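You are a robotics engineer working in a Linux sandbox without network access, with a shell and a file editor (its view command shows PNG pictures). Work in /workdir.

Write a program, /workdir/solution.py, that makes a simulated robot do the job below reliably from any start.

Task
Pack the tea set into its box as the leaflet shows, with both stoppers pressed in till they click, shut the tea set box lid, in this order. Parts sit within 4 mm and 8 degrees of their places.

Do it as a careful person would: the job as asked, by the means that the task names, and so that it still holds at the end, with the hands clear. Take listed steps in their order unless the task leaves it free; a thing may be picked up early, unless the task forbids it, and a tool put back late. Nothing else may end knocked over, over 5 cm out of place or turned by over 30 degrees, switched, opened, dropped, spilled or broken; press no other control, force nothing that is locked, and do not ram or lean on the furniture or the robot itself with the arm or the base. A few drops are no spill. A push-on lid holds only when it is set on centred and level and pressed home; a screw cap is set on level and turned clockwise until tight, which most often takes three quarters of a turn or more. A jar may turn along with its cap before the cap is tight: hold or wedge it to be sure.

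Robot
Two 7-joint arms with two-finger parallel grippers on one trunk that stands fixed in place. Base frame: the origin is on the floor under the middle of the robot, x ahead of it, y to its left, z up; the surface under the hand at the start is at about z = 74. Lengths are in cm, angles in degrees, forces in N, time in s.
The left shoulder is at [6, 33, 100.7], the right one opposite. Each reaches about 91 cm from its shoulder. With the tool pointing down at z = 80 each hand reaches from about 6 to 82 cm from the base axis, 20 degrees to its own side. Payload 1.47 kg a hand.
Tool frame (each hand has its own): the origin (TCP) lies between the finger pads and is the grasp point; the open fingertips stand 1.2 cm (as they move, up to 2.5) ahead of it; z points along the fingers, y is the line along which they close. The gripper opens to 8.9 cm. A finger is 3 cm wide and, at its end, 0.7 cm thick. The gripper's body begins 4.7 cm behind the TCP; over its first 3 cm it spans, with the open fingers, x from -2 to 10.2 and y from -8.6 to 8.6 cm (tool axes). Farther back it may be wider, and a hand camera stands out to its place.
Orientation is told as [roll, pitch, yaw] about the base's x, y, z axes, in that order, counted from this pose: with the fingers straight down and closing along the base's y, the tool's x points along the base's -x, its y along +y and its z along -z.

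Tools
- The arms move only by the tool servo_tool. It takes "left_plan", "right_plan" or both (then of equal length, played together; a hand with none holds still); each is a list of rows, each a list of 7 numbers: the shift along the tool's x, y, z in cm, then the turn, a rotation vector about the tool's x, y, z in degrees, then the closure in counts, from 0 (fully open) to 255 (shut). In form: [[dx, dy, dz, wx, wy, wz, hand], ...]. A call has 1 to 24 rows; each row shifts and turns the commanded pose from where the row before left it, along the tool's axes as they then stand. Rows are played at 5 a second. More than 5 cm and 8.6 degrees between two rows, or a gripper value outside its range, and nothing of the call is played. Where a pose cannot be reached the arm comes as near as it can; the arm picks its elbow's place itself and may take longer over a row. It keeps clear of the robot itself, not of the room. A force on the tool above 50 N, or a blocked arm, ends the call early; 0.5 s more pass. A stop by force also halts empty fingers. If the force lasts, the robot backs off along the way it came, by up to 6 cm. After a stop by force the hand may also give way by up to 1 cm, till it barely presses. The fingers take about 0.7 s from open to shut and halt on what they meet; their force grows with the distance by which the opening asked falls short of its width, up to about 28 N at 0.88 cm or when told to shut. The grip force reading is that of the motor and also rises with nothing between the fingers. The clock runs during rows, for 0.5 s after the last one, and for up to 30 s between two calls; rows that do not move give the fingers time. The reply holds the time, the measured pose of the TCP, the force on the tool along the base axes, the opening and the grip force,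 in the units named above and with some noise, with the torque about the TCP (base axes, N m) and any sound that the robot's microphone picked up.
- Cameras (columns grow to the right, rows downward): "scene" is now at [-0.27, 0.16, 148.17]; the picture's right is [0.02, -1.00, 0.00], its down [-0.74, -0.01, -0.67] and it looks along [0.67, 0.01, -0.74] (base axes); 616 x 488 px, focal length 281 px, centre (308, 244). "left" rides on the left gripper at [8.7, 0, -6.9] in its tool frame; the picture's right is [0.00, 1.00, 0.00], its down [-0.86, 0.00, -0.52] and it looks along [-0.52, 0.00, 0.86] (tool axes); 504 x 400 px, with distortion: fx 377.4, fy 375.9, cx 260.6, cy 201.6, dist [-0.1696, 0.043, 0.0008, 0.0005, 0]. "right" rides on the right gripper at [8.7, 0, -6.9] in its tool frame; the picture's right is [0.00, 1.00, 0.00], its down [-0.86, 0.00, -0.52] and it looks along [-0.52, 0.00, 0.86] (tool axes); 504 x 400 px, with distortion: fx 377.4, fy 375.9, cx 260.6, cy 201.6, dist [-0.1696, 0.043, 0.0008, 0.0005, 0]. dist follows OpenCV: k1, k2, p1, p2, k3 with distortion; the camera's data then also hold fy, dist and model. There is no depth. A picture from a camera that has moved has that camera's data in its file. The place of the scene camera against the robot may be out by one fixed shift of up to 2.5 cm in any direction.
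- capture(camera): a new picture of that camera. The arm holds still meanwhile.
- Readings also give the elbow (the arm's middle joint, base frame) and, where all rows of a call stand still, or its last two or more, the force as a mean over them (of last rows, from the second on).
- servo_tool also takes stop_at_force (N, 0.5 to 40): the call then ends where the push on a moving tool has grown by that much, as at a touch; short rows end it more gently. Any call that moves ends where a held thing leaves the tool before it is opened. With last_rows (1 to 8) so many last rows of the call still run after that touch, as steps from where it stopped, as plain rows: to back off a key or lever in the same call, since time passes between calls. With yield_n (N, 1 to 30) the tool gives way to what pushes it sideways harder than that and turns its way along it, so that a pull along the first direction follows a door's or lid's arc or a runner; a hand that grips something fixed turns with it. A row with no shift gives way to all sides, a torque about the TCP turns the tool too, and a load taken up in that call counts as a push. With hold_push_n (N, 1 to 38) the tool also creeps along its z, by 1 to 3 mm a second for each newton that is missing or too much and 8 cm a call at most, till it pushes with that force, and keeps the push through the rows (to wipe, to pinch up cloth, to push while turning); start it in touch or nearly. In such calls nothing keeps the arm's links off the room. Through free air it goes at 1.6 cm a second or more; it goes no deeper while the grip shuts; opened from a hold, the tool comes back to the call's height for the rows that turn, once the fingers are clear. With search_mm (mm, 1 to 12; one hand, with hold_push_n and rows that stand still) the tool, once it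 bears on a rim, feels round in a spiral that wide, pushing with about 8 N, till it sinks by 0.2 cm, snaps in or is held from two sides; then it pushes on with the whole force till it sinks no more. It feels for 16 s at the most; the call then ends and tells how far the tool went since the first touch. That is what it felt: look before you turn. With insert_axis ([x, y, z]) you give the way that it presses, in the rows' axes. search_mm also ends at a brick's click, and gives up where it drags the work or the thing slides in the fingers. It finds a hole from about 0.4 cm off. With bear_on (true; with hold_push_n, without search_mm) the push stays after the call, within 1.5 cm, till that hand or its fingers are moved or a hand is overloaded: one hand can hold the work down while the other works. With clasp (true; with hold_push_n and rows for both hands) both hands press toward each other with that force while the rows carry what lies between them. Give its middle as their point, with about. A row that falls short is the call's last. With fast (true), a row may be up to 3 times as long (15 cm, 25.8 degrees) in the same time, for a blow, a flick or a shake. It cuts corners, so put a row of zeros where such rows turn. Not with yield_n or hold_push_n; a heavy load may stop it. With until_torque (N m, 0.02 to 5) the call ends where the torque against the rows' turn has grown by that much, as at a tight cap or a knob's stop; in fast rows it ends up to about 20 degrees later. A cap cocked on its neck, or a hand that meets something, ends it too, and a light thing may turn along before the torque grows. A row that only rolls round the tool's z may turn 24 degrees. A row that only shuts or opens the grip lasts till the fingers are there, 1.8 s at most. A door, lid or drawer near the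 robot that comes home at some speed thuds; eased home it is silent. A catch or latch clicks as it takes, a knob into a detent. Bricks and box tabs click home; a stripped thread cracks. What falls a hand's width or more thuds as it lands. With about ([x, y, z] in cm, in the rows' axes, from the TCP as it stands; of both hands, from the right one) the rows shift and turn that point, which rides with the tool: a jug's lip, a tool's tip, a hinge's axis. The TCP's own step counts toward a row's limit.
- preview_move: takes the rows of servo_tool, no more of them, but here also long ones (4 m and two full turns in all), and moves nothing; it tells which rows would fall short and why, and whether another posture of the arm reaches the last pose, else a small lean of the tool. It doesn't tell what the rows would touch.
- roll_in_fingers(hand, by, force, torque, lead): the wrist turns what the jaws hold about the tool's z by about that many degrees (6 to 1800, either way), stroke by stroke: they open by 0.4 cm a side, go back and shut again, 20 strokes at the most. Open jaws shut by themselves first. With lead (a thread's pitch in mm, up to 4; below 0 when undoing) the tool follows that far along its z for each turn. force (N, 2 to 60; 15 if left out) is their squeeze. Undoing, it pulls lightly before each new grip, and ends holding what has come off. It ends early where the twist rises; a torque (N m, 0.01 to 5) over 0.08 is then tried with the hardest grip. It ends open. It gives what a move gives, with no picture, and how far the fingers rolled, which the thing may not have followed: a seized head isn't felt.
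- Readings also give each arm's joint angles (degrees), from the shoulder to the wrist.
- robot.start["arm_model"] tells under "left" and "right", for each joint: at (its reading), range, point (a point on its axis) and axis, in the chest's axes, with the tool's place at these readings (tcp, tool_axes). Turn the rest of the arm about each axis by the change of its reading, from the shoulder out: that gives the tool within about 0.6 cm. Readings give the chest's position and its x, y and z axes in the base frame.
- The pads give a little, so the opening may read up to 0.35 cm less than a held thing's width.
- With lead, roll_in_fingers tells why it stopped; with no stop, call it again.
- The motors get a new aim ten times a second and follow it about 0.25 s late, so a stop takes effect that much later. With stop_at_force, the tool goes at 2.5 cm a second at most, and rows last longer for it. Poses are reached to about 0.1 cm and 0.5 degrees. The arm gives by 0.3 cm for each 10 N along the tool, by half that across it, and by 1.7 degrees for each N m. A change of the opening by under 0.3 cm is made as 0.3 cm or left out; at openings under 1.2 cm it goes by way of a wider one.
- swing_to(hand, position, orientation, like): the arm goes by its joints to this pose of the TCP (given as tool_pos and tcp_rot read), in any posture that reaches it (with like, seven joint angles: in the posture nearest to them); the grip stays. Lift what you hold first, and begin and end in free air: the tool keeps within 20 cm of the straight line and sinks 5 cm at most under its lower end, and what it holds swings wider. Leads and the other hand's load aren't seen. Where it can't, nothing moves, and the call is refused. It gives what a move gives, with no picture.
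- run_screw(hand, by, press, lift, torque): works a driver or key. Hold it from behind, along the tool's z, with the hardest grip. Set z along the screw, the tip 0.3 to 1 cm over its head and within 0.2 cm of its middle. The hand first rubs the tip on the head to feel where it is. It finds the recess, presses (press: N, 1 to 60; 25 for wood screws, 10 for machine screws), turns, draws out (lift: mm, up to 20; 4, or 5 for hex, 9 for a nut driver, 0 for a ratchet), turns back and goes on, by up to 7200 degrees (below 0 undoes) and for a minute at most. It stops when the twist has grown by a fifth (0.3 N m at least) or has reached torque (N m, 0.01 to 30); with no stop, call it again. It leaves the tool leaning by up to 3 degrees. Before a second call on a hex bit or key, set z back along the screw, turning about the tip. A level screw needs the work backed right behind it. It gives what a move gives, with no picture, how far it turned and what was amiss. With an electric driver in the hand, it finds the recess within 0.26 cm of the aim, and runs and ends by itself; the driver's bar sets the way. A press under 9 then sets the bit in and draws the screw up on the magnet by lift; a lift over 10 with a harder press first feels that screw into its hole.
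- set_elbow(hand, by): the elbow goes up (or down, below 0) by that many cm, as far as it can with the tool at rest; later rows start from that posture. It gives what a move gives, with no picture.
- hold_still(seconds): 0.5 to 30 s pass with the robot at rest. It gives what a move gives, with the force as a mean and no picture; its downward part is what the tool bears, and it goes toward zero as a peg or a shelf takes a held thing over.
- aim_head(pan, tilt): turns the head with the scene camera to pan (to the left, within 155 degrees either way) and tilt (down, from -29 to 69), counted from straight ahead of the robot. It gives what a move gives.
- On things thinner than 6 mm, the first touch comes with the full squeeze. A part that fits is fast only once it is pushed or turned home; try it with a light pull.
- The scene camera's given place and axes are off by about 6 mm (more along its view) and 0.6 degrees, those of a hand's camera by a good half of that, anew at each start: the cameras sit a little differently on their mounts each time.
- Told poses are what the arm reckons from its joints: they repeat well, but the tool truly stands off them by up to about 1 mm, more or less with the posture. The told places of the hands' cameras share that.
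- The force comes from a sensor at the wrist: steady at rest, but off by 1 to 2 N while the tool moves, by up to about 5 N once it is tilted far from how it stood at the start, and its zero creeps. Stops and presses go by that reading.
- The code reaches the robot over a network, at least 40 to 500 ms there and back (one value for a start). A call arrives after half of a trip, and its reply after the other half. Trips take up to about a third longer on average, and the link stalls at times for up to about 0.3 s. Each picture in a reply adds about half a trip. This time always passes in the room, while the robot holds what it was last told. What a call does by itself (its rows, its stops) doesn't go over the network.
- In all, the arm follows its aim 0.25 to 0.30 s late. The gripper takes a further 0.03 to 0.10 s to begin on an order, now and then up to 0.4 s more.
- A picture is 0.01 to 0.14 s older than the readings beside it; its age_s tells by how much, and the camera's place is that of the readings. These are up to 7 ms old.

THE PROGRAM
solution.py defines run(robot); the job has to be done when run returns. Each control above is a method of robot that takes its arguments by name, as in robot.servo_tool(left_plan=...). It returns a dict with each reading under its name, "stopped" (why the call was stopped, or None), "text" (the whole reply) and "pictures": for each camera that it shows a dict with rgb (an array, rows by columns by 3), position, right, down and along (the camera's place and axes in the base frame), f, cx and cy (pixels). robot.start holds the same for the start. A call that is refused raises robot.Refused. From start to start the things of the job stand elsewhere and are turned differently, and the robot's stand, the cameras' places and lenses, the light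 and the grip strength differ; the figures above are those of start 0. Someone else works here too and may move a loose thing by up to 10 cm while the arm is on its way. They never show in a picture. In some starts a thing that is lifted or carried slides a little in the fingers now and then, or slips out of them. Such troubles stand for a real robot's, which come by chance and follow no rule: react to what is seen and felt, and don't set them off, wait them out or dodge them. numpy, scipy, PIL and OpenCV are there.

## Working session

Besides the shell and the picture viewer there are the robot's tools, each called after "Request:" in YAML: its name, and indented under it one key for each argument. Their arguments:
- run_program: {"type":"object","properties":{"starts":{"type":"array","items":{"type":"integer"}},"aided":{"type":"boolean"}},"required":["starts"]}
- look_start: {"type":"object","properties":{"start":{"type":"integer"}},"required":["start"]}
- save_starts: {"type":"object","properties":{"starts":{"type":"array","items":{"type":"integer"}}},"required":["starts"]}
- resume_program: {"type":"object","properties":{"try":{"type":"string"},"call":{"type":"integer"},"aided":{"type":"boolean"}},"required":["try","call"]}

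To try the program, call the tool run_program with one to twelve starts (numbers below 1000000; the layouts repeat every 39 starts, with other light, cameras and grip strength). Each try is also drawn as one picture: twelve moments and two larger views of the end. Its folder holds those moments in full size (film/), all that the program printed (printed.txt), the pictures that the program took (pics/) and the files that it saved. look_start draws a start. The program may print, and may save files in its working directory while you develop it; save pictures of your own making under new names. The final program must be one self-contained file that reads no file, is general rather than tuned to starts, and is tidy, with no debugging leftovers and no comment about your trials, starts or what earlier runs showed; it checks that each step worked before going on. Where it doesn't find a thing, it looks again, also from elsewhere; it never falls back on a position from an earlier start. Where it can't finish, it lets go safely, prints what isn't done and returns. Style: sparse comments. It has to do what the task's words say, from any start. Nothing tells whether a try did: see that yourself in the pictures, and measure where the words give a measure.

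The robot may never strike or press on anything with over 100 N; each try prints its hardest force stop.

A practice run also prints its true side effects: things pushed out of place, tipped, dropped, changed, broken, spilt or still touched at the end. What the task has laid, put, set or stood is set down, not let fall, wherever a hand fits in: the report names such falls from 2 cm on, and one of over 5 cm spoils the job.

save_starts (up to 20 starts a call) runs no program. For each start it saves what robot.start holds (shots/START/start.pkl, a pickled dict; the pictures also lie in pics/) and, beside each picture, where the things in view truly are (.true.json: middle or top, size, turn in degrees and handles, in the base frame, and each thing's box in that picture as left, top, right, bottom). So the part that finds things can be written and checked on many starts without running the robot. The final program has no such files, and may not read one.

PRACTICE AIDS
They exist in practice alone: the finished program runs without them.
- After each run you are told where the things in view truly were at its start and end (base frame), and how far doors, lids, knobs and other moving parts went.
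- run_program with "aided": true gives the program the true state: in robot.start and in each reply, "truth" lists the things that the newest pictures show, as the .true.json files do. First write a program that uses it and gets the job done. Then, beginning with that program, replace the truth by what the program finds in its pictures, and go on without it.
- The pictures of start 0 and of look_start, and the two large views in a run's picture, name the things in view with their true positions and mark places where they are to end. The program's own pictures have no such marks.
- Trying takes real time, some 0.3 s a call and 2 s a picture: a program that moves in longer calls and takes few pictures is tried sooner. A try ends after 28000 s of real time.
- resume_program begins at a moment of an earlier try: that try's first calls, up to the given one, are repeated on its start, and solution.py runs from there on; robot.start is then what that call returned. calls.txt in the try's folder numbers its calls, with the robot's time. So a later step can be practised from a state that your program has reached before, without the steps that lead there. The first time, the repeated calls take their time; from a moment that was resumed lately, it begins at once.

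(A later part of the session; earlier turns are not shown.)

```bash
cd /workdir/dev; ./py sumrun.py 045; ./tr.sh 045_start53 205 326 165 | grep -v "settle box agree \(0.9\|1.0\)"
```

```text
42(3) 380 calls: 48 sit white caddy True [0.2, -0.21, -0.14] y0 t0 | 225 rim scoop
50(11) 553 calls: 333! Setback: no pitcher was found | 535! Setback: no pitcher was found
53(14) 329 calls: 87 rim black caddy | 92 rim black caddy | 97 rim black caddy | 102 rim black caddy | 107 rim black caddy | 109! black caddy does not go into its place | 173! pot is not where it was seen | 248! fingers missed the lid | 275! fingers missed the lid | 290 thud | 317 thud | 324 STOP stopped (right hand): the force on the tool passed its limit at 56 N ( | 324! right hand did not arrive: stopped (right hand): the f | 325 STOP stopped (right hand): the force on the tool passed its limit at 70 N ( | 325! right hand did not arrive: stopped (right hand): the f | 326 STOP stopped (right hand): the force on the tool passed its limit at 62 N ( | 326! right hand did not arrive: stopped (right hand): the f | 327 STOP stopped (right hand): the force on the tool passed its limit at 57 N ( | 327! right hand did not arrive: stopped (right hand): the f | 328 STOP stopped (right hand): the force on the tool passed its limit at 74 N ( | 328! right hand did not arrive: stopped (right hand): the f | 329 STOP stopped (right hand): the force on the tool passed its limit at 54 N ( | 329! right hand did not arrive: stopped (right hand): the f
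54(15) 621 calls: 259 rim scoop | 584 sit cup True [0.2, 0.19, 0.13] y0 t0 | 618 thud
64(25) 506 calls: 44! white caddy is not where it was seen
65(26) 369 calls: 84 rim pitcher | 89 rim pitcher | 234 sit tea pet True [0.11, 0.07, 0.26] y0 t7
69(30) 381 calls: 
76(37) 379 calls: 
205 329 l travel>go>swing 0 [75.27 41.04 89.08] [-0.1 75.1 106.9] F [-0.9 -0.1 -1.4] o 8.87 0.0 
206 PIC 46 left survey>look>look
 ## note missing pot | extra 
207 331 l travel>go>swing 0 [87.5 57.9 93.7] [-0.1 59.7 161.5] F [0.2 0.3 -0.8] o 8.87 0.0 
208 PIC 47 left survey>look>look
 ## note missing pot | extra 
209 334 l park>go>swing 0 [27.97 48. 112.06] [0.1 9.9 -170.] F [-0.2 -0.1 0.1] o 8.87 0.1 
210 337 r travel>go>swing 0 [83.18 -16.56 98.64] [0.1 30.8 -138.3] F [0.1 0.1 0.] o 8.87 0.0 
211 PIC 48 right survey>look>look
 ## note missing pot | extra strainer
212 340 r travel>go>swing 0 [80.97 -29.42 93.74] [-0.2 60. -109.4] F [-0.2 -0.5 0.5] o 8.87 0.0 
213 PIC 49 right survey>look>look
 ## note missing pot | extra strainer
214 342 r travel>go>swing 0 [76.93 -34.65 89.04] [0.1 75. -117.2] F [-0.5 0. -0.1] o 8.87 0.2 
215 PIC 50 right survey>look>look
 ## note missing pot | extra strainer
216 346 r park>go>swing 0 [27.93 -47.98 111.95] [0. 10.2 169.8] F [0.2 0. 0.] o 8.87 0.1 
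217 347 l travel>go>swing 0 [38.37 44.1 90.68] [0.2 31. 162.9] F [0.1 -0.4 -0.4] o 8.87 0.0 
218 PIC 51 left survey>look>look
 ## note missing pot | extra strainer
219 350 l park>go>swing 0 [27.96 48.05 112.03] [-0.1 10.3 -170.1] F [0.2 -0.3 -0.4] o 8.87 0.0 
220 352 r travel>go>swing 0 [40.19 -43.12 90.58] [0.2 31. -178.5] F [0.4 0.3 -0.1] o 8.87 0.0 
221 PIC 52 right survey>look>look
 ## note missing pot | extra strainer
222 355 r travel>go>swing 0 [44.75 -11.72 90.64] [-0.2 31. -45.4] F [0.2 0.1 0.3] o 8.87 0.1 
223 PIC 53 right survey>look>look
 ## note missing pot | extra strainer
224 358 r travel>go>swing 0 [71.26 -10.83 86.69] [0.2 59.9 -108.7] F [-0.2 -0.3 0.] o 8.87 0.1 
225 PIC 54 right survey>look>look
 ## note missing pot | extra strainer
226 361 r park>go>swing 0 [27.98 -48.02 112.02] [-0.2 10.3 170.] F [0.3 0.3 -0.2] o 8.87 0.1 
227 363 l travel>go>swing 0 [67.03 36.3 89.25] [0.1 45. 154.7] F [-0.3 -0.2 -0.2] o 8.87 0.0 
228 PIC 55 left survey>look>look
 ## note missing pot | extra strainer
229 366 l park>go>swing 0 [27.99 48.03 112.06] [0.2 10.3 -170.] F [0. -0.3 -0.2] o 8.87 0.0 
230 368 r travel>go>swing 0 [39.36 -29.52 90.61] [-0.1 31.2 -115.3] F [0. -0.2 0.1] o 8.87 0.0 
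231 PIC 56 right survey>look>look
 ## note missing pot | extra strainer
232 371 r park>go>swing 0 [27.98 -48.05 112.03] [-0.1 10.1 170.] F [0.2 0.1 -0.2] o 8.87 0.0 
233 374 l travel>go>swing 0 [40.58 30.77 90.62] [0.3 30.8 81.1] F [-0.6 -0.7 -0.7] o 8.87 0.1 
234 PIC 57 left survey>look>look
 ## note missing pot | extra strainer
235 377 l travel>go>swing 0 [40.96 56.68 90.61] [0. 31. 76.9] F [-0.4 -0.9 -0.9] o 8.87 0.0 
236 PIC 58 left survey>look>look
 ## note missing pot | extra strainer
237 380 l travel>go>swing 0 [68.61 38.09 86.65] [-0.4 59.9 117.6] F [-0.5 -0.2 -1.] o 8.87 0.1 
238 PIC 59 left survey>look>look
 ## note missing pot | extra strainer
239 384 l park>go>swing 0 [27.96 48.05 111.95] [0.1 10.1 -170.1] F [0.2 -0.5 -0.1] o 8.87 0.1 
240 385 r travel>go>grip 1 [28.02 -48.03 112.02] [0. 10. 170.2] F [0. -0.1 0.] o 4.79 0.0 
241 388 r travel>go>swing 0 [59.3 -15.23 109.84] [-0.1 10.3 -178.7] F [0.2 -0.2 0.] o 4.79 0.2 
242 390 r travel>go>swing 0 [73.86 13.86 103.68] [0.3 63.8 179.9] F [0.2 -0.3 -0.7] o 4.79 0.0 
243 PIC 60 right sight_lid>look>look
244 392 r take_lid>align>line 3 [75.19 13.97 102.95] [0.2 63.9 -179.7] F [0.2 0.2 -0.1] o 4.79 0.0 
245 394 r lower_lid>take_lid>line 7 [77.44 13.88 101.84] [0.2 63.9 -179.7] F [0.2 -0.2 -0.1] o 4.79 0.1 
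246 395 r lower_lid>take_lid>grip 1 [77.54 13.9 101.86] [0.2 63.9 -179.7] F [0.3 -0.1 -0.2] o 2.58 0.1 
247 396 r check_lid>let_lid_go>grip 1 [77.54 13.9 101.86] [0.2 63.9 -179.7] F [0.3 -0.2 -0.4] o 4.79 0.1 
248 398 r check_lid>let_lid_go>line 6 [73.96 13.91 103.64] [0.2 64. -179.7] F [0.3 -0.1 -0.3] o 4.79 0.1 
!! Setback: the fingers missed the lid
249 400 r park>go>swing 0 [54.99 -12. 113.6] [0.3 25.4 178.2] F [0.2 -0.2 -0.1] o 4.79 0.1 
250 403 r park>go>swing 0 [27.96 -47.97 111.99] [0.2 10.1 170.] F [0.3 0. -0.1] o 4.79 0.1 
251 PIC 61 scene bring_lid_to>check_box>look_from_head
 ## check_box (108, ([59.87, 14.9]), -88.81990450841917)
252 406 r travel>go>swing 0 [48.84 -3.74 98.6] [-0.1 31. 144.9] F [0.6 -0.3 0.1] o 4.79 0.1 
253 408 r travel>go>grip 1 [48.85 -3.73 98.65] [-0.1 31. 144.9] F [0.5 -0.1 -0.2] o 8.87 0.1 
254 PIC 62 right survey>look>look
 ## note missing pot | extra strainer
255 410 r travel>go>swing 0 [66.35 -11.17 98.61] [0.2 40.4 179.4] F [0.2 -0.4 -0.7] o 8.87 0.1 
256 414 r travel>go>swing 0 [86.3 -15.18 93.65] [-0.3 59.8 -120.7] F [0. -0.3 -0.4] o 8.87 0.1 
257 PIC 63 right survey>look>look
 ## note missing pot | extra strainer
258 416 r travel>go>swing 0 [80.32 -35.18 93.73] [0.3 60.2 -111.9] F [-0.1 -0.5 0.2] o 8.87 0.1 
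259 PIC 64 right survey>look>look
 ## note missing pot | extra strainer
260 422 r travel>go>swing 0 [55.82 -2.27 90.65] [-0.3 31.1 77.] F [0.7 0.1 -0.3] o 8.87 0.1 
261 PIC 65 right survey>look>look
 ## note missing pot | extra strainer
262 427 r travel>go>swing 0 [70.45 -8.37 90.48] [-0.4 36.5 -138.5] F [-0.1 0.9 -7.3] o 8.87 0.1 
263 429 r travel>go>swing 0 [71.39 -10.24 88.94] [-0.4 44.1 -110.8] F [0.4 0.9 -6.5] o 8.87 0.1 
264 PIC 66 right survey>look>look
 ## note missing pot | extra strainer
265 432 r travel>go>grip 1 [71.4 -10.28 89.01] [-0.6 44.2 -111.] F [1.5 -0.4 -6.4] o 4.9 0.2 
266 435 r travel>go>swing 0 [65.38 -2.13 98.54] [0. 40.1 -154.7] F [1. -0.7 -7.1] o 4.9 0.1 
267 437 r travel>go>swing 0 [73.76 15.2 103.31] [0.7 63.8 -178.3] F [1.5 0. -6.6] o 4.9 0.1 
268 PIC 67 right sight_lid>look>look
269 438 r take_lid>align>line 3 [75.1 15.22 102.67] [0.8 63.8 -178.] F [-0.2 -0.2 -7.4] o 4.9 0.1 
270 439 r lower_lid>take_lid>align 1 [75.09 15.25 102.67] [0.8 63.9 -178.1] F [0.3 -0.2 -7.2] o 4.9 0.1 
271 440 r take_lid>align>line 2 [75.02 15.2 102.8] [0.2 63.8 -178.6] F [-0.4 0. -7.9] o 4.9 0.0 
272 442 r lower_lid>take_lid>line 7 [77.19 15.26 101.66] [0.2 63.7 -178.6] F [-0.8 0.1 -7.9] o 4.9 0.0 
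273 444 r lower_lid>take_lid>grip 1 [77.24 15.23 101.71] [-0.4 64.2 -179.4] F [1.1 -0.2 -6.9] o 2.65 0.1 
274 445 r check_lid>let_lid_go>grip 1 [77.23 15.19 101.47] [0.1 64.1 -179.] F [-0.1 0. -7.2] o 4.79 0.1 
275 447 r check_lid>let_lid_go>line 5 [73.63 15.1 103.2] [-0.2 64.2 -179.3] F [1.7 -0.1 -6.3] o 4.83 0.1 
!! Setback: the fingers missed the lid
276 449 r park>go>swing 0 [55.32 -22.84 105.98] [0. 16.9 167.3] F [0.4 -0.6 -7.] o 4.83 0.1 
277 451 r park>go>swing 0 [27.96 -47.97 111.65] [0.1 8.8 170.] F [-0.8 -0.4 -10.1] o 4.83 0.1 
278 PIC 68 scene bring_lid_to>check_box>look_from_head
 ## check_box (108, ([59.87, 14.9]), -88.81990450841917)
279 454 r travel>go>swing 0 [76.31 -8.51 96.68] [-0.2 44.8 -94.2] F [0.5 0. -6.7] o 4.83 0.1 
280 456 r travel>go>grip 1 [76.3 -8.45 96.48] [0. 44.5 -94.1] F [0.2 0.1 -6.6] o 8.84 0.1 
281 PIC 69 right survey>look>look
 ## note missing pot,scoop | extra strainer
282 458 r travel>go>swing 0 [76.26 -13.6 98.35] [-0.3 30.5 -135.6] F [0.5 -0.4 -6.7] o 8.84 0.1 
283 PIC 70 right survey>look>look
 ## note missing pot,scoop | extra strainer
284 461 r travel>go>swing 0 [76.01 -33.14 88.93] [-1.7 74.7 -121.9] F [-0.6 -0.5 -5.6] o 8.87 0.2 
285 PIC 71 right survey>look>look
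 ## note missing pot,scoop | extra 
286 463 r travel>go>swing 0 [77.46 -30.38 98.41] [0.3 30.8 -114.9] F [-0.2 -0.4 -7.3] o 8.84 0.0 
287 PIC 72 right survey>look>look
 ## note missing pot,lid rest,scoop | extra 
288 466 r travel>go>swing 0 [65.3 -23.6 98.45] [-0.2 30.6 -100.6] F [1. 1.2 -6.1] o 8.84 0.0 
289 PIC 73 right survey>look>look
 ## note missing pot,white stopper,lid rest,scoop,cup | extra 
290 468 r travel>go>swing 0 [52.32 -26.7 98.37] [0.4 30.3 -99.5] F [-0.5 0.3 -6.8] o 8.84 0.1 heard: thud, thud, thud 
291 PIC 74 right survey>look>look
 ## note missing pot,white stopper,lid rest,scoop,cup,cup | extra 
292 470 r travel>go>swing 0 [49.72 -13.45 98.36] [0.1 30.3 -109.1] F [-1.4 0.7 -8.6] o 8.84 0.0 
293 PIC 75 right survey>look>look
 ## note missing pot,white stopper,lid rest,scoop,cup,cup,cup | extra 
294 472 r travel>go>swing 0 [43.72 -3.75 98.46] [0. 30.1 -46.4] F [-1.1 -1. -7.7] o 8.81 0.1 
295 PIC 76 right survey>look>look
 ## note missing pot,white stopper,lid rest,scoop,cup,cup,cup,cup | extra 
296 474 r travel>go>swing 0 [46.31 12.09 96.71] [0. 44.4 -68.9] F [-1.2 -0.7 -7.7] o 8.84 0.4 
297 PIC 77 right survey>look>look
 ## note missing pot,white stopper,lid rest,scoop,tea pet,cup,cup,cup,cup,cup | extra 
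298 477 r travel>go>swing 0 [45.9 34.26 98.29] [0.3 30.2 -90.7] F [-1. -0.3 -8.2] o 8.84 0.1 
299 PIC 78 right survey>look>look
 ## note missing pot,white stopper,black stopper,pot lid,lid rest,scoop,tea pet,cup,cup,cup,cup,cup,cup | extra 
300 479 r park>go>swing 0 [57.18 -0.32 112.43] [-0.3 40.9 -95.3] F [0. -2.3 -9.8] o 8.84 0.1 
301 481 r park>go>swing 0 [27.89 -47.98 111.62] [-0.4 9.2 169.7] F [-0.3 0.8 -11.2] o 8.84 0.1 
302 483 l travel>go>swing 0 [53.19 47.37 98.55] [0.1 31. -137.6] F [0.1 -0.3 0.] o 8.87 0.0 
303 PIC 79 left survey>look>look
 ## note missing pot,white stopper,pot lid,lid rest,scoop,tea pet,cup,cup,cup,cup,cup | extra 
304 486 l travel>go>swing 0 [52.95 37.13 98.59] [0.3 31. -144.5] F [0.3 -0.1 0.1] o 8.87 0.0 
305 PIC 80 left survey>look>look
 ## note missing pot,white stopper,lid rest,scoop,cup,cup,cup,cup | extra 
306 490 l park>go>swing 0 [28.05 48.07 111.97] [-0.1 10.1 -170.] F [0.5 -0.6 0.] o 8.87 0.0 
307 494 r travel>go>swing 0 [31.54 -50.96 88.86] [-1.4 75.1 -116.7] F [-0.3 0. -10.1] o 8.87 0.1 
308 PIC 81 right survey>look>look
 ## note missing pot,white stopper,lid rest,scoop,cup,cup,cup,cup | extra 
309 497 r park>go>swing 0 [27.97 -47.94 111.61] [0.1 8.7 170.] F [-0.2 -0.1 -10.6] o 8.84 0.0 
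310 500 l travel>go>swing 0 [75.18 42.19 93.64] [0.2 59.8 106.6] F [-0.4 -0.3 -1.2] o 8.87 0.0 
311 PIC 82 left survey>look>look
 ## note missing pot,white stopper,lid rest,scoop,cup,cup,cup,cup | extra 
312 504 l park>go>swing 0 [27.97 47.96 111.93] [-0.1 10.1 -169.9] F [0.2 -0.3 0.1] o 8.87 0.1 
313 506 r travel>go>swing 0 [74.74 -6.47 98.34] [0.2 30.5 -109.6] F [-0.3 -0.3 -6.7] o 8.84 0.0 
314 PIC 83 right survey>look>look
 ## note missing pot,white stopper,lid rest,scoop,cup,cup,cup,cup | extra 
315 508 r travel>go>swing 0 [82.58 -12.8 98.32] [0. 30.5 -151.4] F [-0.5 -0.7 -7.5] o 8.84 0.3 
316 PIC 84 right survey>look>look
 ## note missing pot,white stopper,lid rest,scoop,cup,cup,cup,cup | extra 
317 511 r park>go>swing 0 [28. -47.98 111.59] [0.2 8.7 169.8] F [2.2 -0.3 -9.1] o 8.84 0.1 heard: thud 
318 514 l travel>go>swing 0 [67.59 50.93 89.06] [0.6 75.2 115.7] F [-0.5 0.3 -1.1] o 8.87 0.1 
319 PIC 85 left survey>look>look
 ## note missing pot,white stopper,lid rest,scoop,cup,cup,cup,cup | extra 
320 518 l park>go>swing 0 [27.99 47.99 111.98] [0.2 10. -170.1] F [0.4 -0.4 0.2] o 8.87 0.2 
321 520 r travel>go>swing 0 [31.27 -27.41 104.55] [0.2 24. 170.6] F [0.1 0.2 -9.8] o 8.84 0.1 
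322 522 r travel>go>swing 0 [34.26 4.15 88.85] [0.4 45.2 179.7] F [0. 0.2 -11.1] o 8.84 0.1 
323 PIC 86 right survey>look>look
 ## note missing pot,white stopper,lid rest,scoop,cup,cup,cup,cup | extra 
324 525 r travel>go>swing 0 [43.69 0.31 89.8] [22.5 34.1 -161.] F [-2.2 0.4 -2.4] o 8.84 0.1 stopped (right hand): the force on the tool passed its limit at 56 N (th
!! Setback: the right hand did not arrive: stopped (right hand): the force on the tool passed its limit at 56 N (the readings are from after the stop); the commanded
325 527 r travel>go>swing 0 [44.68 -0.08 90.15] [25.7 33.2 -154.1] F [-1.6 0.6 -1.9] o 8.84 0.2 stopped (right hand): the force on the tool passed its limit at 70 N 
!! Setback: the right hand did not arrive: stopped (right hand): the force on the tool passed its limit at 70 N (the readings are from after the stop); the commanded
326 528 r travel>go>swing 0 [45.52 -0.12 90.27] [26.5 33. -149.8] F [-2. 0.1 -1.8] o 8.84 0.0 stopped (right hand): the force on the tool passed its limit at 62 N (t
!! Setback: the right hand did not arrive: stopped (right hand): the force on the tool passed its limit at 62 N (the readings are from after the stop); the commanded
```

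```bash
cd /workdir/dev; ./tr.sh 045_start53 72 176 150 | grep -v "note missing\|park>go" | cut -c1-150 | sed 's/travel>go>swing 0/sw/'
```

```text
74 138 l travel>go>grip 1 [27.98 48.03 111.97] [-0.1 10.3 -170.1] F [-0.3 0.1 -0.1] o 6.66 0.0 
75 140 l sw [73.44 48.89 83.08] [-0.1 11.7 -165.2] F [-0.3 0.2 -0.3] o 6.66 0.1 
76 PIC 26 left reach_for>look>look
 judge [('black caddy', 0.79, 1.0, [0.02, -0.11])]
 ## reach_for ('black caddy', ([73.4 , 48.75, 74.]), 0, 'left', ([73.51, 48.78, 79.16, 15. , 12.]), ([66.1 , 27.62, 79.97, -15.07, 12.]), (0.0), ('tru
77 141 l take>align>line 2 [73.51 48.73 82.15] [0. 11.9 -165.2] F [-0.2 0.3 -0.2] o 6.66 0.1 
78 144 l pack>take>line 7 [73.49 48.84 79.12] [0. 11.9 -165.2] F [-0.3 0.1 0.2] o 6.66 0.1 
79 145 l pack>take>grip 1 [73.49 48.84 79.15] [0. 11.9 -165.2] F [-0.3 0.1 0.5] o 5.47 25.7 
80 147 l pack>take>line 6 [73.54 48.84 83.13] [0. 11.9 -165.2] F [-0.1 0.3 -0.9] o 5.47 25.1 
81 149 l carry>go>swing 0 [63.56 41.77 84.15] [-0.2 11.9 176.8] F [0.1 0.1 -0.9] o 5.47 26.2 
82 150 l carry>go>swing 0 [65.03 27.91 88.85] [0.1 11.9 164.7] F [-0.3 0.6 -0.7] o 5.47 25.4 
83 151 l carry>go>swing 0 [66.19 27.57 84.04] [0.1 12. 164.8] F [-0.9 0.5 -0.5] o 5.47 25.3 
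84 PIC 27 left sight_load>look>look
 sight_load black caddy agree 0.77 d [-0.13 -0.13 -0.21] rot [0.01 0.49 0.]
 <genexpr> black caddy agree 0.62 d [0.01 0.03 0.01] rot [-0.07 -0.47 -0.]
 <genexpr> black caddy agree 0.82 d [0.01 -0.01 0.] rot [-0.05 -0.18 0.]
 settle box agree 0.93 d [0.13 -0.18 -0.03] rot [0. 0. -0.35]
85 152 l put>align>line 2 [66.06 27.59 83.17] [0. 12.3 164.8] F [-0.4 -0.1 -0.8] o 5.47 25.3 
86 154 l put>feel_down>line 13 [66.1 27.6 81.48] [0. 12.3 164.7] F [-0.1 0.1 -0.9] o 5.47 25.9 STOP row 9 (left hand): the force on the tool changed b
87 155 l put>feel_down>line 2 [66.14 27.62 81.27] [0. 12.3 164.8] F [-0.5 0.2 -0.8] o 5.47 25.3 
 ## feel_down (([0.38, 0.92, 0.]), (0.92))
88 157 l pack>put>line 4 [66.1 27.59 84.25] [0. 12.3 165.3] F [-0.1 0. -1.] o 5.47 25.6 
89 PIC 28 left sight_load>look>look
 sight_load black caddy agree 0.78 d [0.05 -0.02 0.08] rot [0.17 1.48 -0.]
 <genexpr> black caddy agree 0.77 d [0. -0.01 0.01] rot [0.05 1.31 -0.]
 <genexpr> black caddy agree 0.78 d [0. -0. -0.01] rot [0.01 -0.19 0.]
 settle box agree 0.93 d [-0. 0.06 0.04] rot [0. 0. -0.02]
90 158 l put>align>line 3 [66.25 27.68 83.28] [0.1 13.4 165.3] F [-0.2 -0.1 -0.9] o 5.47 25.7 
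91 161 l put>feel_down>line 13 [66.18 27.67 81.59] [0.1 13.4 165.3] F [-0.9 0. -0.7] o 5.47 25.6 STOP row 10 (left hand): the force on the tool change
92 162 l put>feel_down>line 2 [66.22 27.67 81.59] [0.1 13.3 165.3] F [-4.4 0.4 3.5] o 5.47 25.5 
 ## feel_down (([-0.97, 0.23, 0.]), (1.2))
93 163 l pack>put>line 4 [66.28 27.7 84.22] [0. 13.6 164.8] F [-0.6 0.3 -1.] o 5.47 25.9 
94 PIC 29 left sight_load>look>look
 sight_load black caddy agree 0.79 d [0.01 0.01 0.03] rot [0.08 0.48 0.]
 <genexpr> black caddy agree 0.71 d [-0. 0.02 -0.01] rot [0.01 0.31 0.]
 <genexpr> black caddy agree 0.74 d [-0.01 0. -0.03] rot [0.01 -0.23 -0.]
 settle box agree 0.95 d [-0.02 0.01 0.] rot [0. 0. -0.05]
95 165 l put>align>line 2 [66.1 27.81 83.29] [-0.1 13.8 164.7] F [-0.5 0. -1.] o 5.47 25.8 
96 167 l put>feel_down>line 13 [66.08 27.75 81.57] [0. 13.8 164.7] F [-0.9 -0.9 -0.8] o 5.47 25.3 STOP row 10 (left hand): the force on the tool chang
97 168 l put>feel_down>line 2 [66.11 27.71 81.55] [-0.1 14. 164.7] F [-1.8 -2. 2.7] o 5.47 25.7 
 ## feel_down (([-0.03, -1. , 0.]), (1.15))
98 170 l pack>put>line 4 [66.1 27.87 84.16] [-0.1 13.8 164.7] F [-0.1 0.1 -1.] o 5.47 25.8 
99 PIC 30 left sight_load>look>look
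 sight_load black caddy agree 0.76 d [0.01 -0.03 0.04] rot [0.07 0.3 -0.]
 <genexpr> black caddy agree 0.78 d [-0.02 -0.01 -0.] rot [-0. 0.47 -0.]
 <genexpr> black caddy agree 0.85 d [-0.01 -0. -0.02] rot [0.02 0.22 -0.]
 settle box agree 0.93 d [-0.01 0.01 0.] rot [0. 0. 0.02]
100 171 l put>align>line 2 [66.12 27.64 83.31] [-0.3 14.4 165.2] F [-0.1 0. -0.9] o 5.47 25.8 
101 174 l put>feel_down>line 13 [66.14 27.68 81.55] [-0.3 14.3 165.2] F [-0.9 -0.1 -0.9] o 5.47 25.4 STOP row 10 (left hand): the force on the tool ch
102 174 l put>feel_down>line 2 [66.15 27.7 81.56] [0.2 14.5 165.4] F [-3.1 0.2 2.3] o 5.47 25.1 
 ## feel_down (([-0.99, -0.13, 0.]), (1.16))
103 176 l pack>put>line 4 [66.11 27.73 84.28] [0.3 14.4 164.9] F [0. 0.1 -1.] o 5.47 25.0 
104 PIC 31 left sight_load>look>look
 sight_load black caddy agree 0.77 d [-0.02 -0. 0.04] rot [-0.01 0.31 -0.]
 <genexpr> black caddy agree 0.72 d [-0.04 0. -0.01] rot [0.01 0.22 -0.]
 <genexpr> black caddy agree 0.74 d [-0. -0. -0.01] rot [0.01 -0.07 0.]
 settle box agree 0.95 d [-0. -0.03 0.01] rot [0. 0. -0.01]
105 177 l put>align>line 3 [65.95 27.59 83.34] [0.3 14.4 164.9] F [-0.2 0.2 -0.9] o 5.47 24.9 
106 180 l put>feel_down>line 13 [66.01 27.68 81.43] [0.2 14.4 164.9] F [-0.1 0.2 -1.1] o 5.47 25.6 STOP row 11 (left hand): the force on the tool chan
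107 181 l put>feel_down>line 2 [66.01 27.63 81.23] [0.2 14.4 164.9] F [-0.1 0. -1.] o 5.47 26.1 
 ## feel_down (([0.35, -0.94, 0.]), (0.81))
108 183 l pack>put>line 4 [65.88 27.52 84.26] [0.2 14.6 164.9] F [0. 0.1 -1.] o 5.47 25.8 
109 184 l put>give_way>line 2 [65.87 27.52 84.22] [0.2 14.5 164.9] F [0.1 0.1 -1.] o 5.47 24.8 
!! Setback: the black caddy does not go into its place
110 186 l recover>go>swing 0 [59.23 31.01 85.72] [-0.1 13.7 165.9] F [0.3 -0.2 -1.2] o 5.47 25.5 
111 188 l recover>go>swing 0 [73.52 48.79 83.16] [-0.1 11.8 -165.] F [0.2 0.2 -1.1] o 5.47 25.9 
112 189 l recover>set_down>line 4 [73.46 48.83 80.72] [0. 12.2 -165.1] F [0.1 0.1 -1.] o 5.47 25.5 
113 191 l recover>set_down>line 8 [73.5 48.74 79.16] [0. 12.2 -165.1] F [-0.1 0.1 -0.4] o 5.47 25.4 
114 192 l release>let_go>grip 1 [73.49 48.83 79.17] [0. 12.2 -165.1] F [-0.1 0.2 -0.2] o 6.6 0.2 
115 194 l release>let_go>line 5 [73.48 48.84 83.17] [0. 12.1 -165.1] F [-0.1 0.2 -0.2] o 6.6 0.1 
116 PIC 32 left set_down>look>look
117 195 l sw [73.5 48.64 83.15] [0. 12.2 -165.1] F [0.1 0.1 -0.1] o 6.6 0.0 
118 PIC 33 left reach_for>look>look
 judge [('black caddy', 0.93, 1.0, [0.01, -0.01])]
 ## reach_for ('black caddy', ([73.45, 48.58, 74.]), 0, 'left', ([73.55, 48.61, 79.16, 15. , 12.]), ([66.02, 27.59, 80. , 59.5 , 12.]), (0.0), ('true'
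119 197 l take>align>line 2 [73.57 48.65 82.19] [0. 12.2 -165.1] F [-0.1 -0.1 -0.4] o 6.6 0.1 
120 199 l pack>take>line 8 [73.57 48.65 79.14] [0. 12.2 -165.1] F [0.1 -0.1 0.2] o 6.6 0.0 
121 200 l pack>take>grip 1 [73.58 48.67 79.18] [0. 12.2 -165.1] F [-0.1 -0.1 0.1] o 5.47 28.1 
122 202 l pack>take>line 5 [73.59 48.63 83.17] [0. 12.1 -165.1] F [0.1 0. -0.8] o 5.47 27.8 
123 204 l carry>go>swing 0 [68.58 38.91 84.26] [-0.1 12.1 -147.1] F [0.2 0.3 -0.8] o 5.47 27.4 
124 205 l carry>go>swing 0 [65.85 27.34 85.48] [-0.3 12. -120.6] F [0.1 0.1 -0.8] o 5.47 27.9 
125 206 l carry>go>swing 0 [66.07 27.62 84.01] [-0.3 12. -120.7] F [-0.1 0. -0.7] o 5.47 27.5 
126 PIC 34 left sight_load>look>look
 sight_load black caddy agree 0.78 d [-0.15 -0.04 -0.09] rot [0.19 0.76 -0.]
 <genexpr> black caddy agree 0.77 d [-0.07 -0.03 -0.03] rot [0.1 -0.16 0.]
 <genexpr> black caddy agree 0.78 d [-0.01 -0.01 -0.02] rot [0.04 -0.05 -0.]
 settle box agree 0.90 d [-0.01 0.02 -0.] rot [0. 0. -0.02]
127 207 l put>align>line 2 [66.09 27.76 83.08] [-0.1 12.2 -120.6] F [0.3 0.1 -0.8] o 5.47 27.7 
128 211 l put>feel_down>line 13 [66.13 27.76 80.26] [0. 12.2 -120.6] F [-0.1 -0.1 -0.6] o 5.47 27.1 
 ## feel_down (None, (0.01))
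129 212 l put>press_home>line 2 [66.1 27.79 80.06] [-0.1 12.2 -120.6] F [0. 0.1 -0.5] o 5.47 27.9 
130 213 l release>let_go>grip 1 [66.1 27.79 80.07] [-0.1 12.2 -120.6] F [0.2 0.1 0.3] o 6.73 0.1 
131 214 l release>let_go>line 5 [66.1 27.83 84.1] [-0.1 12.2 -120.6] F [0.2 0. 0.] o 6.73 0.0 
132 PIC 35 left pack>look>look
 settle box agree 0.97 d [0. 0.03 -0.04] rot [0. 0. 0.05]
 measure black caddy agree 0.71 d [-0.12 0.05 -0.07] rot [0.21 0.61 -0.]
 ## sits_well ('black caddy', True, ([-0.12, 0.05, -0.07, 0.21, 0.61, 0.]), ('true', [-0.15, -0.01, -0.0], 'yaw', 0, 'tilt', 0, 'box', [0.11, 0.14]))
134 219 r travel>go>grip 1 [28.04 -48.02 112.01] [-0.1 10.1 169.9] F [0. -0.1 0.] o 6.32 0.0 
135 221 r sw [58.33 -30.2 84.74] [-0.1 -11.9 -115.] F [-0.1 0. -0.1] o 6.32 0.0 
136 PIC 36 right reach_for>look>look
 judge [('pitcher', 0.78, 1.0, [-0.02, 0.0]), ('cup', 0.31, 1.0, [0.28, 0.89])]
 ## reach_for ('pitcher', ([58.14, -30.54, 74.]), 64, 'right', ([58.31, -30.2 , 80.7 , 63.57, -12.]), ([65.84, 7.32, 81.5 , -90.47, -12.]), (0.0), ('t
137 223 r take>align>line 3 [58.32 -30.21 83.68] [-0.2 -11.9 -116.4] F [-0.1 0. 0.] o 6.32 0.1 
138 225 r pack>take>line 7 [58.34 -30.27 80.66] [-0.2 -11.9 -116.4] F [0. -0.1 0.2] o 6.32 0.1 
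139 226 r pack>take>grip 1 [58.35 -30.27 80.68] [-0.1 -11.9 -116.4] F [0.3 -0.1 0.5] o 5.24 26.3 
140 228 r pack>take>line 6 [58.34 -30.27 84.69] [-0.2 -11.9 -116.4] F [0. 0.1 -0.7] o 5.24 26.0 
141 231 r carry>go>swing 0 [59.45 -25.45 85.74] [0. -11.9 164.3] F [-0.1 -0.1 -0.5] o 5.24 26.0 
142 233 r carry>go>swing 0 [65.83 6.38 90.43] [0. -12.2 89.6] F [-0.2 0. -0.7] o 5.24 25.9 
143 235 r carry>go>swing 0 [65.84 7.39 85.63] [0.1 -12.2 89.6] F [-0.2 0. -0.9] o 5.24 25.9 
144 PIC 37 right sight_load>look>look
 sight_load pitcher agree 0.61 d [0.09 0.06 0.19] rot [-0.21 -0.7 0.]
 <genexpr> pitcher agree 0.86 d [-0.03 0.06 0.05] rot [-0.12 -0.96 0.27]
 <genexpr> pitcher agree 0.86 d [-0.06 0.01 -0.09] rot [0.01 -0.37 0.5]
 settle box agree 0.94 d [-0.08 0.18 0.07] rot [0. 0. 0.39]
145 237 r put>align>line 3 [66.06 7.39 84.6] [0.1 -12.7 89.6] F [-0.2 -0.1 -0.7] o 5.24 26.0 
146 240 r put>feel_down>line 13 [66.01 7.43 81.63] [0.1 -12.7 89.6] F [-0.2 -0.1 -0.6] o 5.24 25.9 
 ## feel_down (None, (-0.06))
147 242 r put>press_home>line 2 [66.03 7.45 81.53] [0.1 -12.7 89.6] F [-0.2 0.1 -0.4] o 5.24 25.7 
148 243 r release>let_go>grip 1 [66.03 7.46 81.53] [0.1 -12.7 89.6] F [-0.1 0. 0.] o 6.36 0.0 
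149 244 r release>let_go>line 5 [66.07 7.46 85.53] [0.1 -12.7 89.6] F [-0.2 0. -0.1] o 6.36 0.0 
150 PIC 38 right pack>look>look
 settle box agree 0.96 d [0.01 -0.01 0.02] rot [0. 0. 0.02]
 measure pitcher agree 0.73 d [-0.08 -0.04 0.02] rot [-0.21 -0.04 -0.]
 ## sits_well ('pitcher', True, ([-0.02, -0.05, 0.02, -0.31, -0.35, -0.5]), ('true', [-0.01, 0.01, -0.11], 'yaw', 0, 'tilt', 0, 'box', [-0.06, 0.07]))
151 249 r travel>go>grip 1 [66.08 7.47 85.54] [0.1 -12.7 89.6] F [0. -0.1 0.] o 4.76 0.0 
152 251 r sw [64.64 1.85 92.76] [-0.1 28.4 152.3] F [0.2 0.5 -0.1] o 4.76 0.1 
153 253 r sw [73.92 13.94 103.64] [0.5 63.8 -179.6] F [0.1 0.3 -0.4] o 4.76 0.0 
154 PIC 39 right sight_lid>look>look
155 254 r take_lid>align>line 3 [75.21 13.91 102.96] [0.3 63.9 -179.8] F [0.1 0.1 -0.2] o 4.76 0.1 
156 256 r lower_lid>take_lid>line 7 [77.4 13.91 101.81] [0.3 63.9 -179.7] F [0.3 0. -0.4] o 4.76 0.1 
157 258 r lower_lid>take_lid>grip 1 [77.41 13.9 101.83] [0.4 63.9 -179.7] F [-0.3 -0.6 0.1] o 3.2 17.1 
158 259 r lower_lid>swing_lid>lead_lid 3 [74.36 13.89 102.68] [0.2 64. -179.9] F [1.2 0.5 1.1] o 3.2 16.5 
159 260 r lower_lid>swing_lid>lead_lid 3 [71.24 13.88 103.07] [0.1 64.1 179.9] F [0.5 0.2 0.1] o 3.2 16.6 
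160 261 r lower_lid>swing_lid>lead_lid 3 [68.1 13.91 103.04] [0.1 64.1 179.9] F [0.2 0.1 0.2] o 3.2 16.7 
161 262 r lower_lid>swing_lid>lead_lid 3 [64.97 13.89 102.6] [0.1 64.1 179.9] F [0.5 1.2 -0.5] o 3.2 16.4 
162 264 r lower_lid>swing_lid>lead_lid 3 [61.99 13.92 101.77] [0. 64.1 179.8] F [0.2 0.1 -0.4] o 3.2 16.6 
163 265 r lower_lid>swing_lid>lead_lid 3 [59.17 13.92 100.55] [0.4 61.2 -179.9] F [0.4 -0.2 -0.5] o 3.2 17.1 
164 266 r lower_lid>swing_lid>lead_lid 3 [56.47 13.93 98.92] [-0.4 60.2 179.4] F [0.9 0.3 -1.1] o 3.2 17.1 
165 268 r lower_lid>swing_lid>lead_lid 3 [54.04 13.92 96.88] [-0.5 60.2 179.3] F [0.6 0. -1.] o 3.2 16.2 
166 269 r lower_lid>swing_lid>lead_lid 3 [51.92 13.94 94.63] [-0.6 60.2 179.3] F [-0.5 -0.7 0.1] o 3.2 16.7 
167 270 r lower_lid>swing_lid>lead_lid 3 [50.13 13.93 92.1] [-0.3 60. 179.6] F [2. 1.3 -1.8] o 3.2 17.7 
168 271 r lower_lid>swing_lid>lead_lid 3 [48.65 13.97 89.28] [0.2 59.9 179.9] F [-0.1 -1. -0.7] o 3.2 16.9 
169 272 r lower_lid>swing_lid>lead_lid 2 [48.09 13.97 87.88] [0.2 60.1 179.9] F [2.2 2.2 -1.5] o 3.2 17.3 
170 275 l sw [58.4 38.25 103.43] [0.1 6.9 -167.8] F [-0.1 -0.3 -0.1] o 6.73 0.1 
171 277 l sw [82.39 32.33 82.35] [0. 11.9 -167.6] F [-0.1 0.2 0.] o 6.73 0.0 
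172 278 l travel>go>grip 1 [82.38 32.36 82.4] [0.1 11.9 -167.6] F [-0.2 -0.1 0.4] o 8.4 0.1 
173 PIC 40 left reach_for>look>look
 judge []
!! Setback: the pot is not where it was seen
176 285 r raise_lid>swing_lid>lead_lid 3 [49.4 13.95 90.83] [0.6 59.8 -179.6] F [-1.1 -1.4 -0.9] o 3.2 16.7 
```

View /workdir/runs/045_start53/film.png

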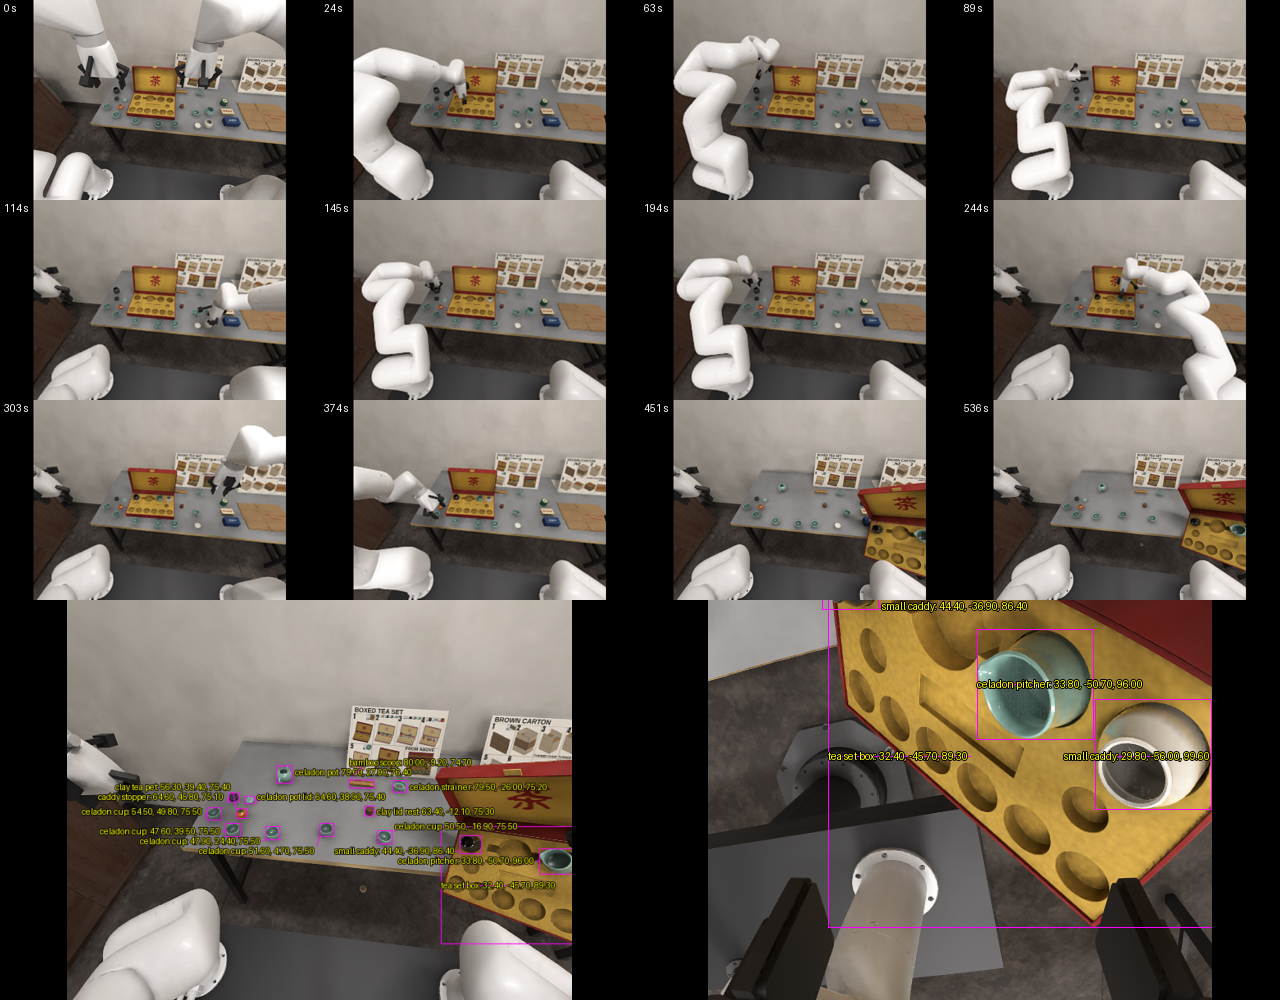

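```bash
cd /workdir/dev; ./tr.sh 045_start53 173 204 150 | grep -v "note missing" | sed 's/travel>go>swing 0/sw/'; ./py lv.py 045_start53:39 045_start53:60 045_start53:65 045_start53:66;./py -c "
from pics import *
P=pics('045_start53')
for i,p in enumerate(P):
    t=[(t['name'],t['centre'],t.get('yaw'),t.get('state',t.get('angle'))) for t in p['truth'] if t['name'].startswith('tea set') or t['name']=='celadon pot']
    if i in (39,40,41,42,43,54,56,57,59,60,61,62,65,66): print(i,t)
print([t for t in P[60]['truth'] if 'lid' in t['name']])
"
```

```text
173 PIC 40 left reach_for>look>look
 judge []
!! Setback: the pot is not where it was seen
174 282 l park>go>swing 0 [58.5 38.19 103.42] [0. 7.1 -167.8] F [0.1 0.1 -0.1] o 8.4 0.0 
175 284 l park>go>swing 0 [28.08 47.96 112.03] [-0.1 10.3 -170.1] F [-0.1 -0.2 0.] o 8.4 0.1 
176 285 r raise_lid>swing_lid>lead_lid 3 [49.4 13.95 90.83] [0.6 59.8 -179.6] F [-1.1 -1.4 -0.9] o 3.2 16.7 
177 286 r raise_lid>swing_lid>lead_lid 3 [51.09 13.94 93.58] [0.1 60.2 -180.] F [-1.6 0.1 0.3] o 3.2 17.1 
178 287 r raise_lid>swing_lid>lead_lid 3 [53.12 13.9 96.03] [-0.3 60.2 179.7] F [-1.3 0.2 0.3] o 3.2 17.1 
179 289 r raise_lid>swing_lid>lead_lid 3 [55.47 13.9 98.17] [-0.2 60.2 179.7] F [0.1 0.6 -0.6] o 3.2 16.3 
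180 290 r raise_lid>swing_lid>lead_lid 3 [58.12 13.92 100.01] [-0.2 60.2 179.7] F [-0.8 -0.4 0.4] o 3.2 17.1 
181 291 r raise_lid>swing_lid>lead_lid 3 [60.91 13.88 101.41] [-0.6 63.3 179.3] F [-0.6 -0.2 0.6] o 3.2 16.8 
182 292 r raise_lid>swing_lid>lead_lid 3 [63.9 13.92 102.39] [-0.4 64.1 179.4] F [-0.1 0.8 0.6] o 3.2 17.0 
183 294 r raise_lid>swing_lid>lead_lid 3 [67.08 13.9 103.] [-0.2 64. 179.5] F [-0.8 1.7 -0.2] o 3.2 17.0 
184 295 r raise_lid>swing_lid>lead_lid 3 [70.33 13.91 103.14] [-0.3 64.1 179.5] F [0. 0.8 0.] o 3.2 16.8 
185 296 r raise_lid>swing_lid>lead_lid 3 [73.49 13.94 103.08] [-0.9 64.2 179.] F [-1.1 -1.2 2.5] o 3.2 17.5 
186 297 r raise_lid>swing_lid>lead_lid 3 [76.69 14.02 102.63] [-1.8 64.3 178.6] F [-0.4 0. 4.2] o 3.2 17.3 
187 299 r swing_lid>let_lid_go>grip 1 [76.66 14.03 102.61] [-1.8 64.3 178.6] F [0.3 -0.1 -0.3] o 4.76 0.2 
188 300 r swing_lid>let_lid_go>line 5 [73.07 13.95 104.39] [0. 64.4 -179.9] F [0. 0. -0.4] o 4.76 0.0 
189 303 r park>go>swing 0 [45.07 -23.17 109.21] [0.1 5.9 170.9] F [0.2 -0.1 0.] o 4.76 0.1 
190 305 r park>go>swing 0 [27.95 -48.04 111.98] [0. 10. 170.1] F [0.1 0. 0.] o 4.76 0.1 
191 307 l sw [71.9 41.06 98.6] [-0.1 31. 124.6] F [-0.2 -0.1 -0.6] o 8.4 0.1 
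192 308 l travel>go>grip 1 [71.88 41.08 98.59] [-0.1 31. 124.7] F [-0.3 -0.2 -0.6] o 8.87 0.1 
193 PIC 41 left survey>look>look
194 310 l sw [62.48 48.68 98.64] [-0.2 31. 126.9] F [-0.1 0.5 -0.3] o 8.87 0.1 
195 PIC 42 left survey>look>look
196 313 l park>go>swing 0 [28.06 47.97 112.01] [0.1 10.2 -169.8] F [0. 0. 0.1] o 8.87 0.0 
197 316 r sw [79.13 -15.55 89.1] [-0.4 74.8 -98.7] F [-0.1 0. 0.1] o 4.76 0.2 
198 317 r travel>go>grip 1 [79.13 -15.61 89.04] [-0.1 74.9 -98.3] F [-0.2 -0.2 0.2] o 8.87 0.1 
199 PIC 43 right survey>look>look
200 319 r sw [81.21 -19.79 89.12] [0.2 74.9 -116.2] F [-0.1 0. 0.] o 8.87 0.1 
201 PIC 44 right survey>look>look
202 322 r sw [41.06 -12.72 98.6] [0.1 31. -73.7] F [-0.1 -0.2 0.1] o 8.87 0.1 
203 PIC 45 right survey>look>look
204 325 r park>go>swing 0 [27.98 -47.98 112.03] [-0.4 10.3 169.9] F [0. -0.2 0.2] o 8.87 0.0 
39 [('tea set box', [60.0, 14.0, 75.8], -90.0, None), ('celadon pot', [81.3, 32.4, 76.4], -18.0, None)]
40 [('tea set box', [60.0, 14.0, 75.8], -90.0, None), ('celadon pot', [78.5, 27.2, 76.4], -14.0, None)]
41 [('tea set box', [60.0, 14.7, 75.8], -89.0, None), ('celadon pot', [78.6, 26.8, 76.7], -14.0, None)]
42 [('tea set box', [60.0, 14.7, 75.8], -89.0, None)]
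43 [('tea set box', [60.0, 14.7, 75.8], -89.0, None), ('celadon pot', [78.6, 26.8, 76.7], -14.0, None)]
54 [('tea set box', [60.0, 14.7, 75.8], -89.0, None)]
56 [('tea set box', [60.0, 14.7, 75.8], -89.0, None)]
57 [('tea set box', [60.0, 14.7, 75.8], -89.0, None)]
59 [('tea set box', [60.0, 14.7, 75.8], -89.0, None), ('celadon pot', [78.6, 26.8, 76.7], -14.0, None)]
60 [('tea set box', [60.0, 14.7, 75.8], -89.0, None), ('celadon pot', [78.6, 26.8, 76.7], -14.0, None)]
61 [('tea set box', [60.0, 14.7, 75.8], -89.0, None), ('celadon pot', [78.6, 26.8, 76.7], -14.0, None)]
62 [('tea set box', [60.0, 14.7, 75.8], -89.0, None), ('celadon pot', [78.6, 26.8, 76.7], -14.0, None)]
65 [('tea set box', [60.0, 14.7, 75.8], -89.0, None), ('celadon pot', [78.6, 26.8, 76.7], -14.0, None)]
66 [('tea set box', [64.8, 2.3, 78.2], -72.0, None), ('celadon pot', [79.6, 27.0, 76.4], -10.0, None)]
[{'name': 'celadon pot lid', 'centre': [64.6, 38.9, 75.4], 'size': [4.0, 4.0, 2.7], 'yaw': -103.0, 'tilt': 0, 'foot_top_z': [74.0, 76.7]}, {'name': 'clay lid rest', 'centre': [62.2, -9.7, 75.3], 'size': [3.4, 3.4, 2.6], 'yaw': 176.0, 'tilt': 0, 'foot_top_z': [74.0, 76.6]}]
```

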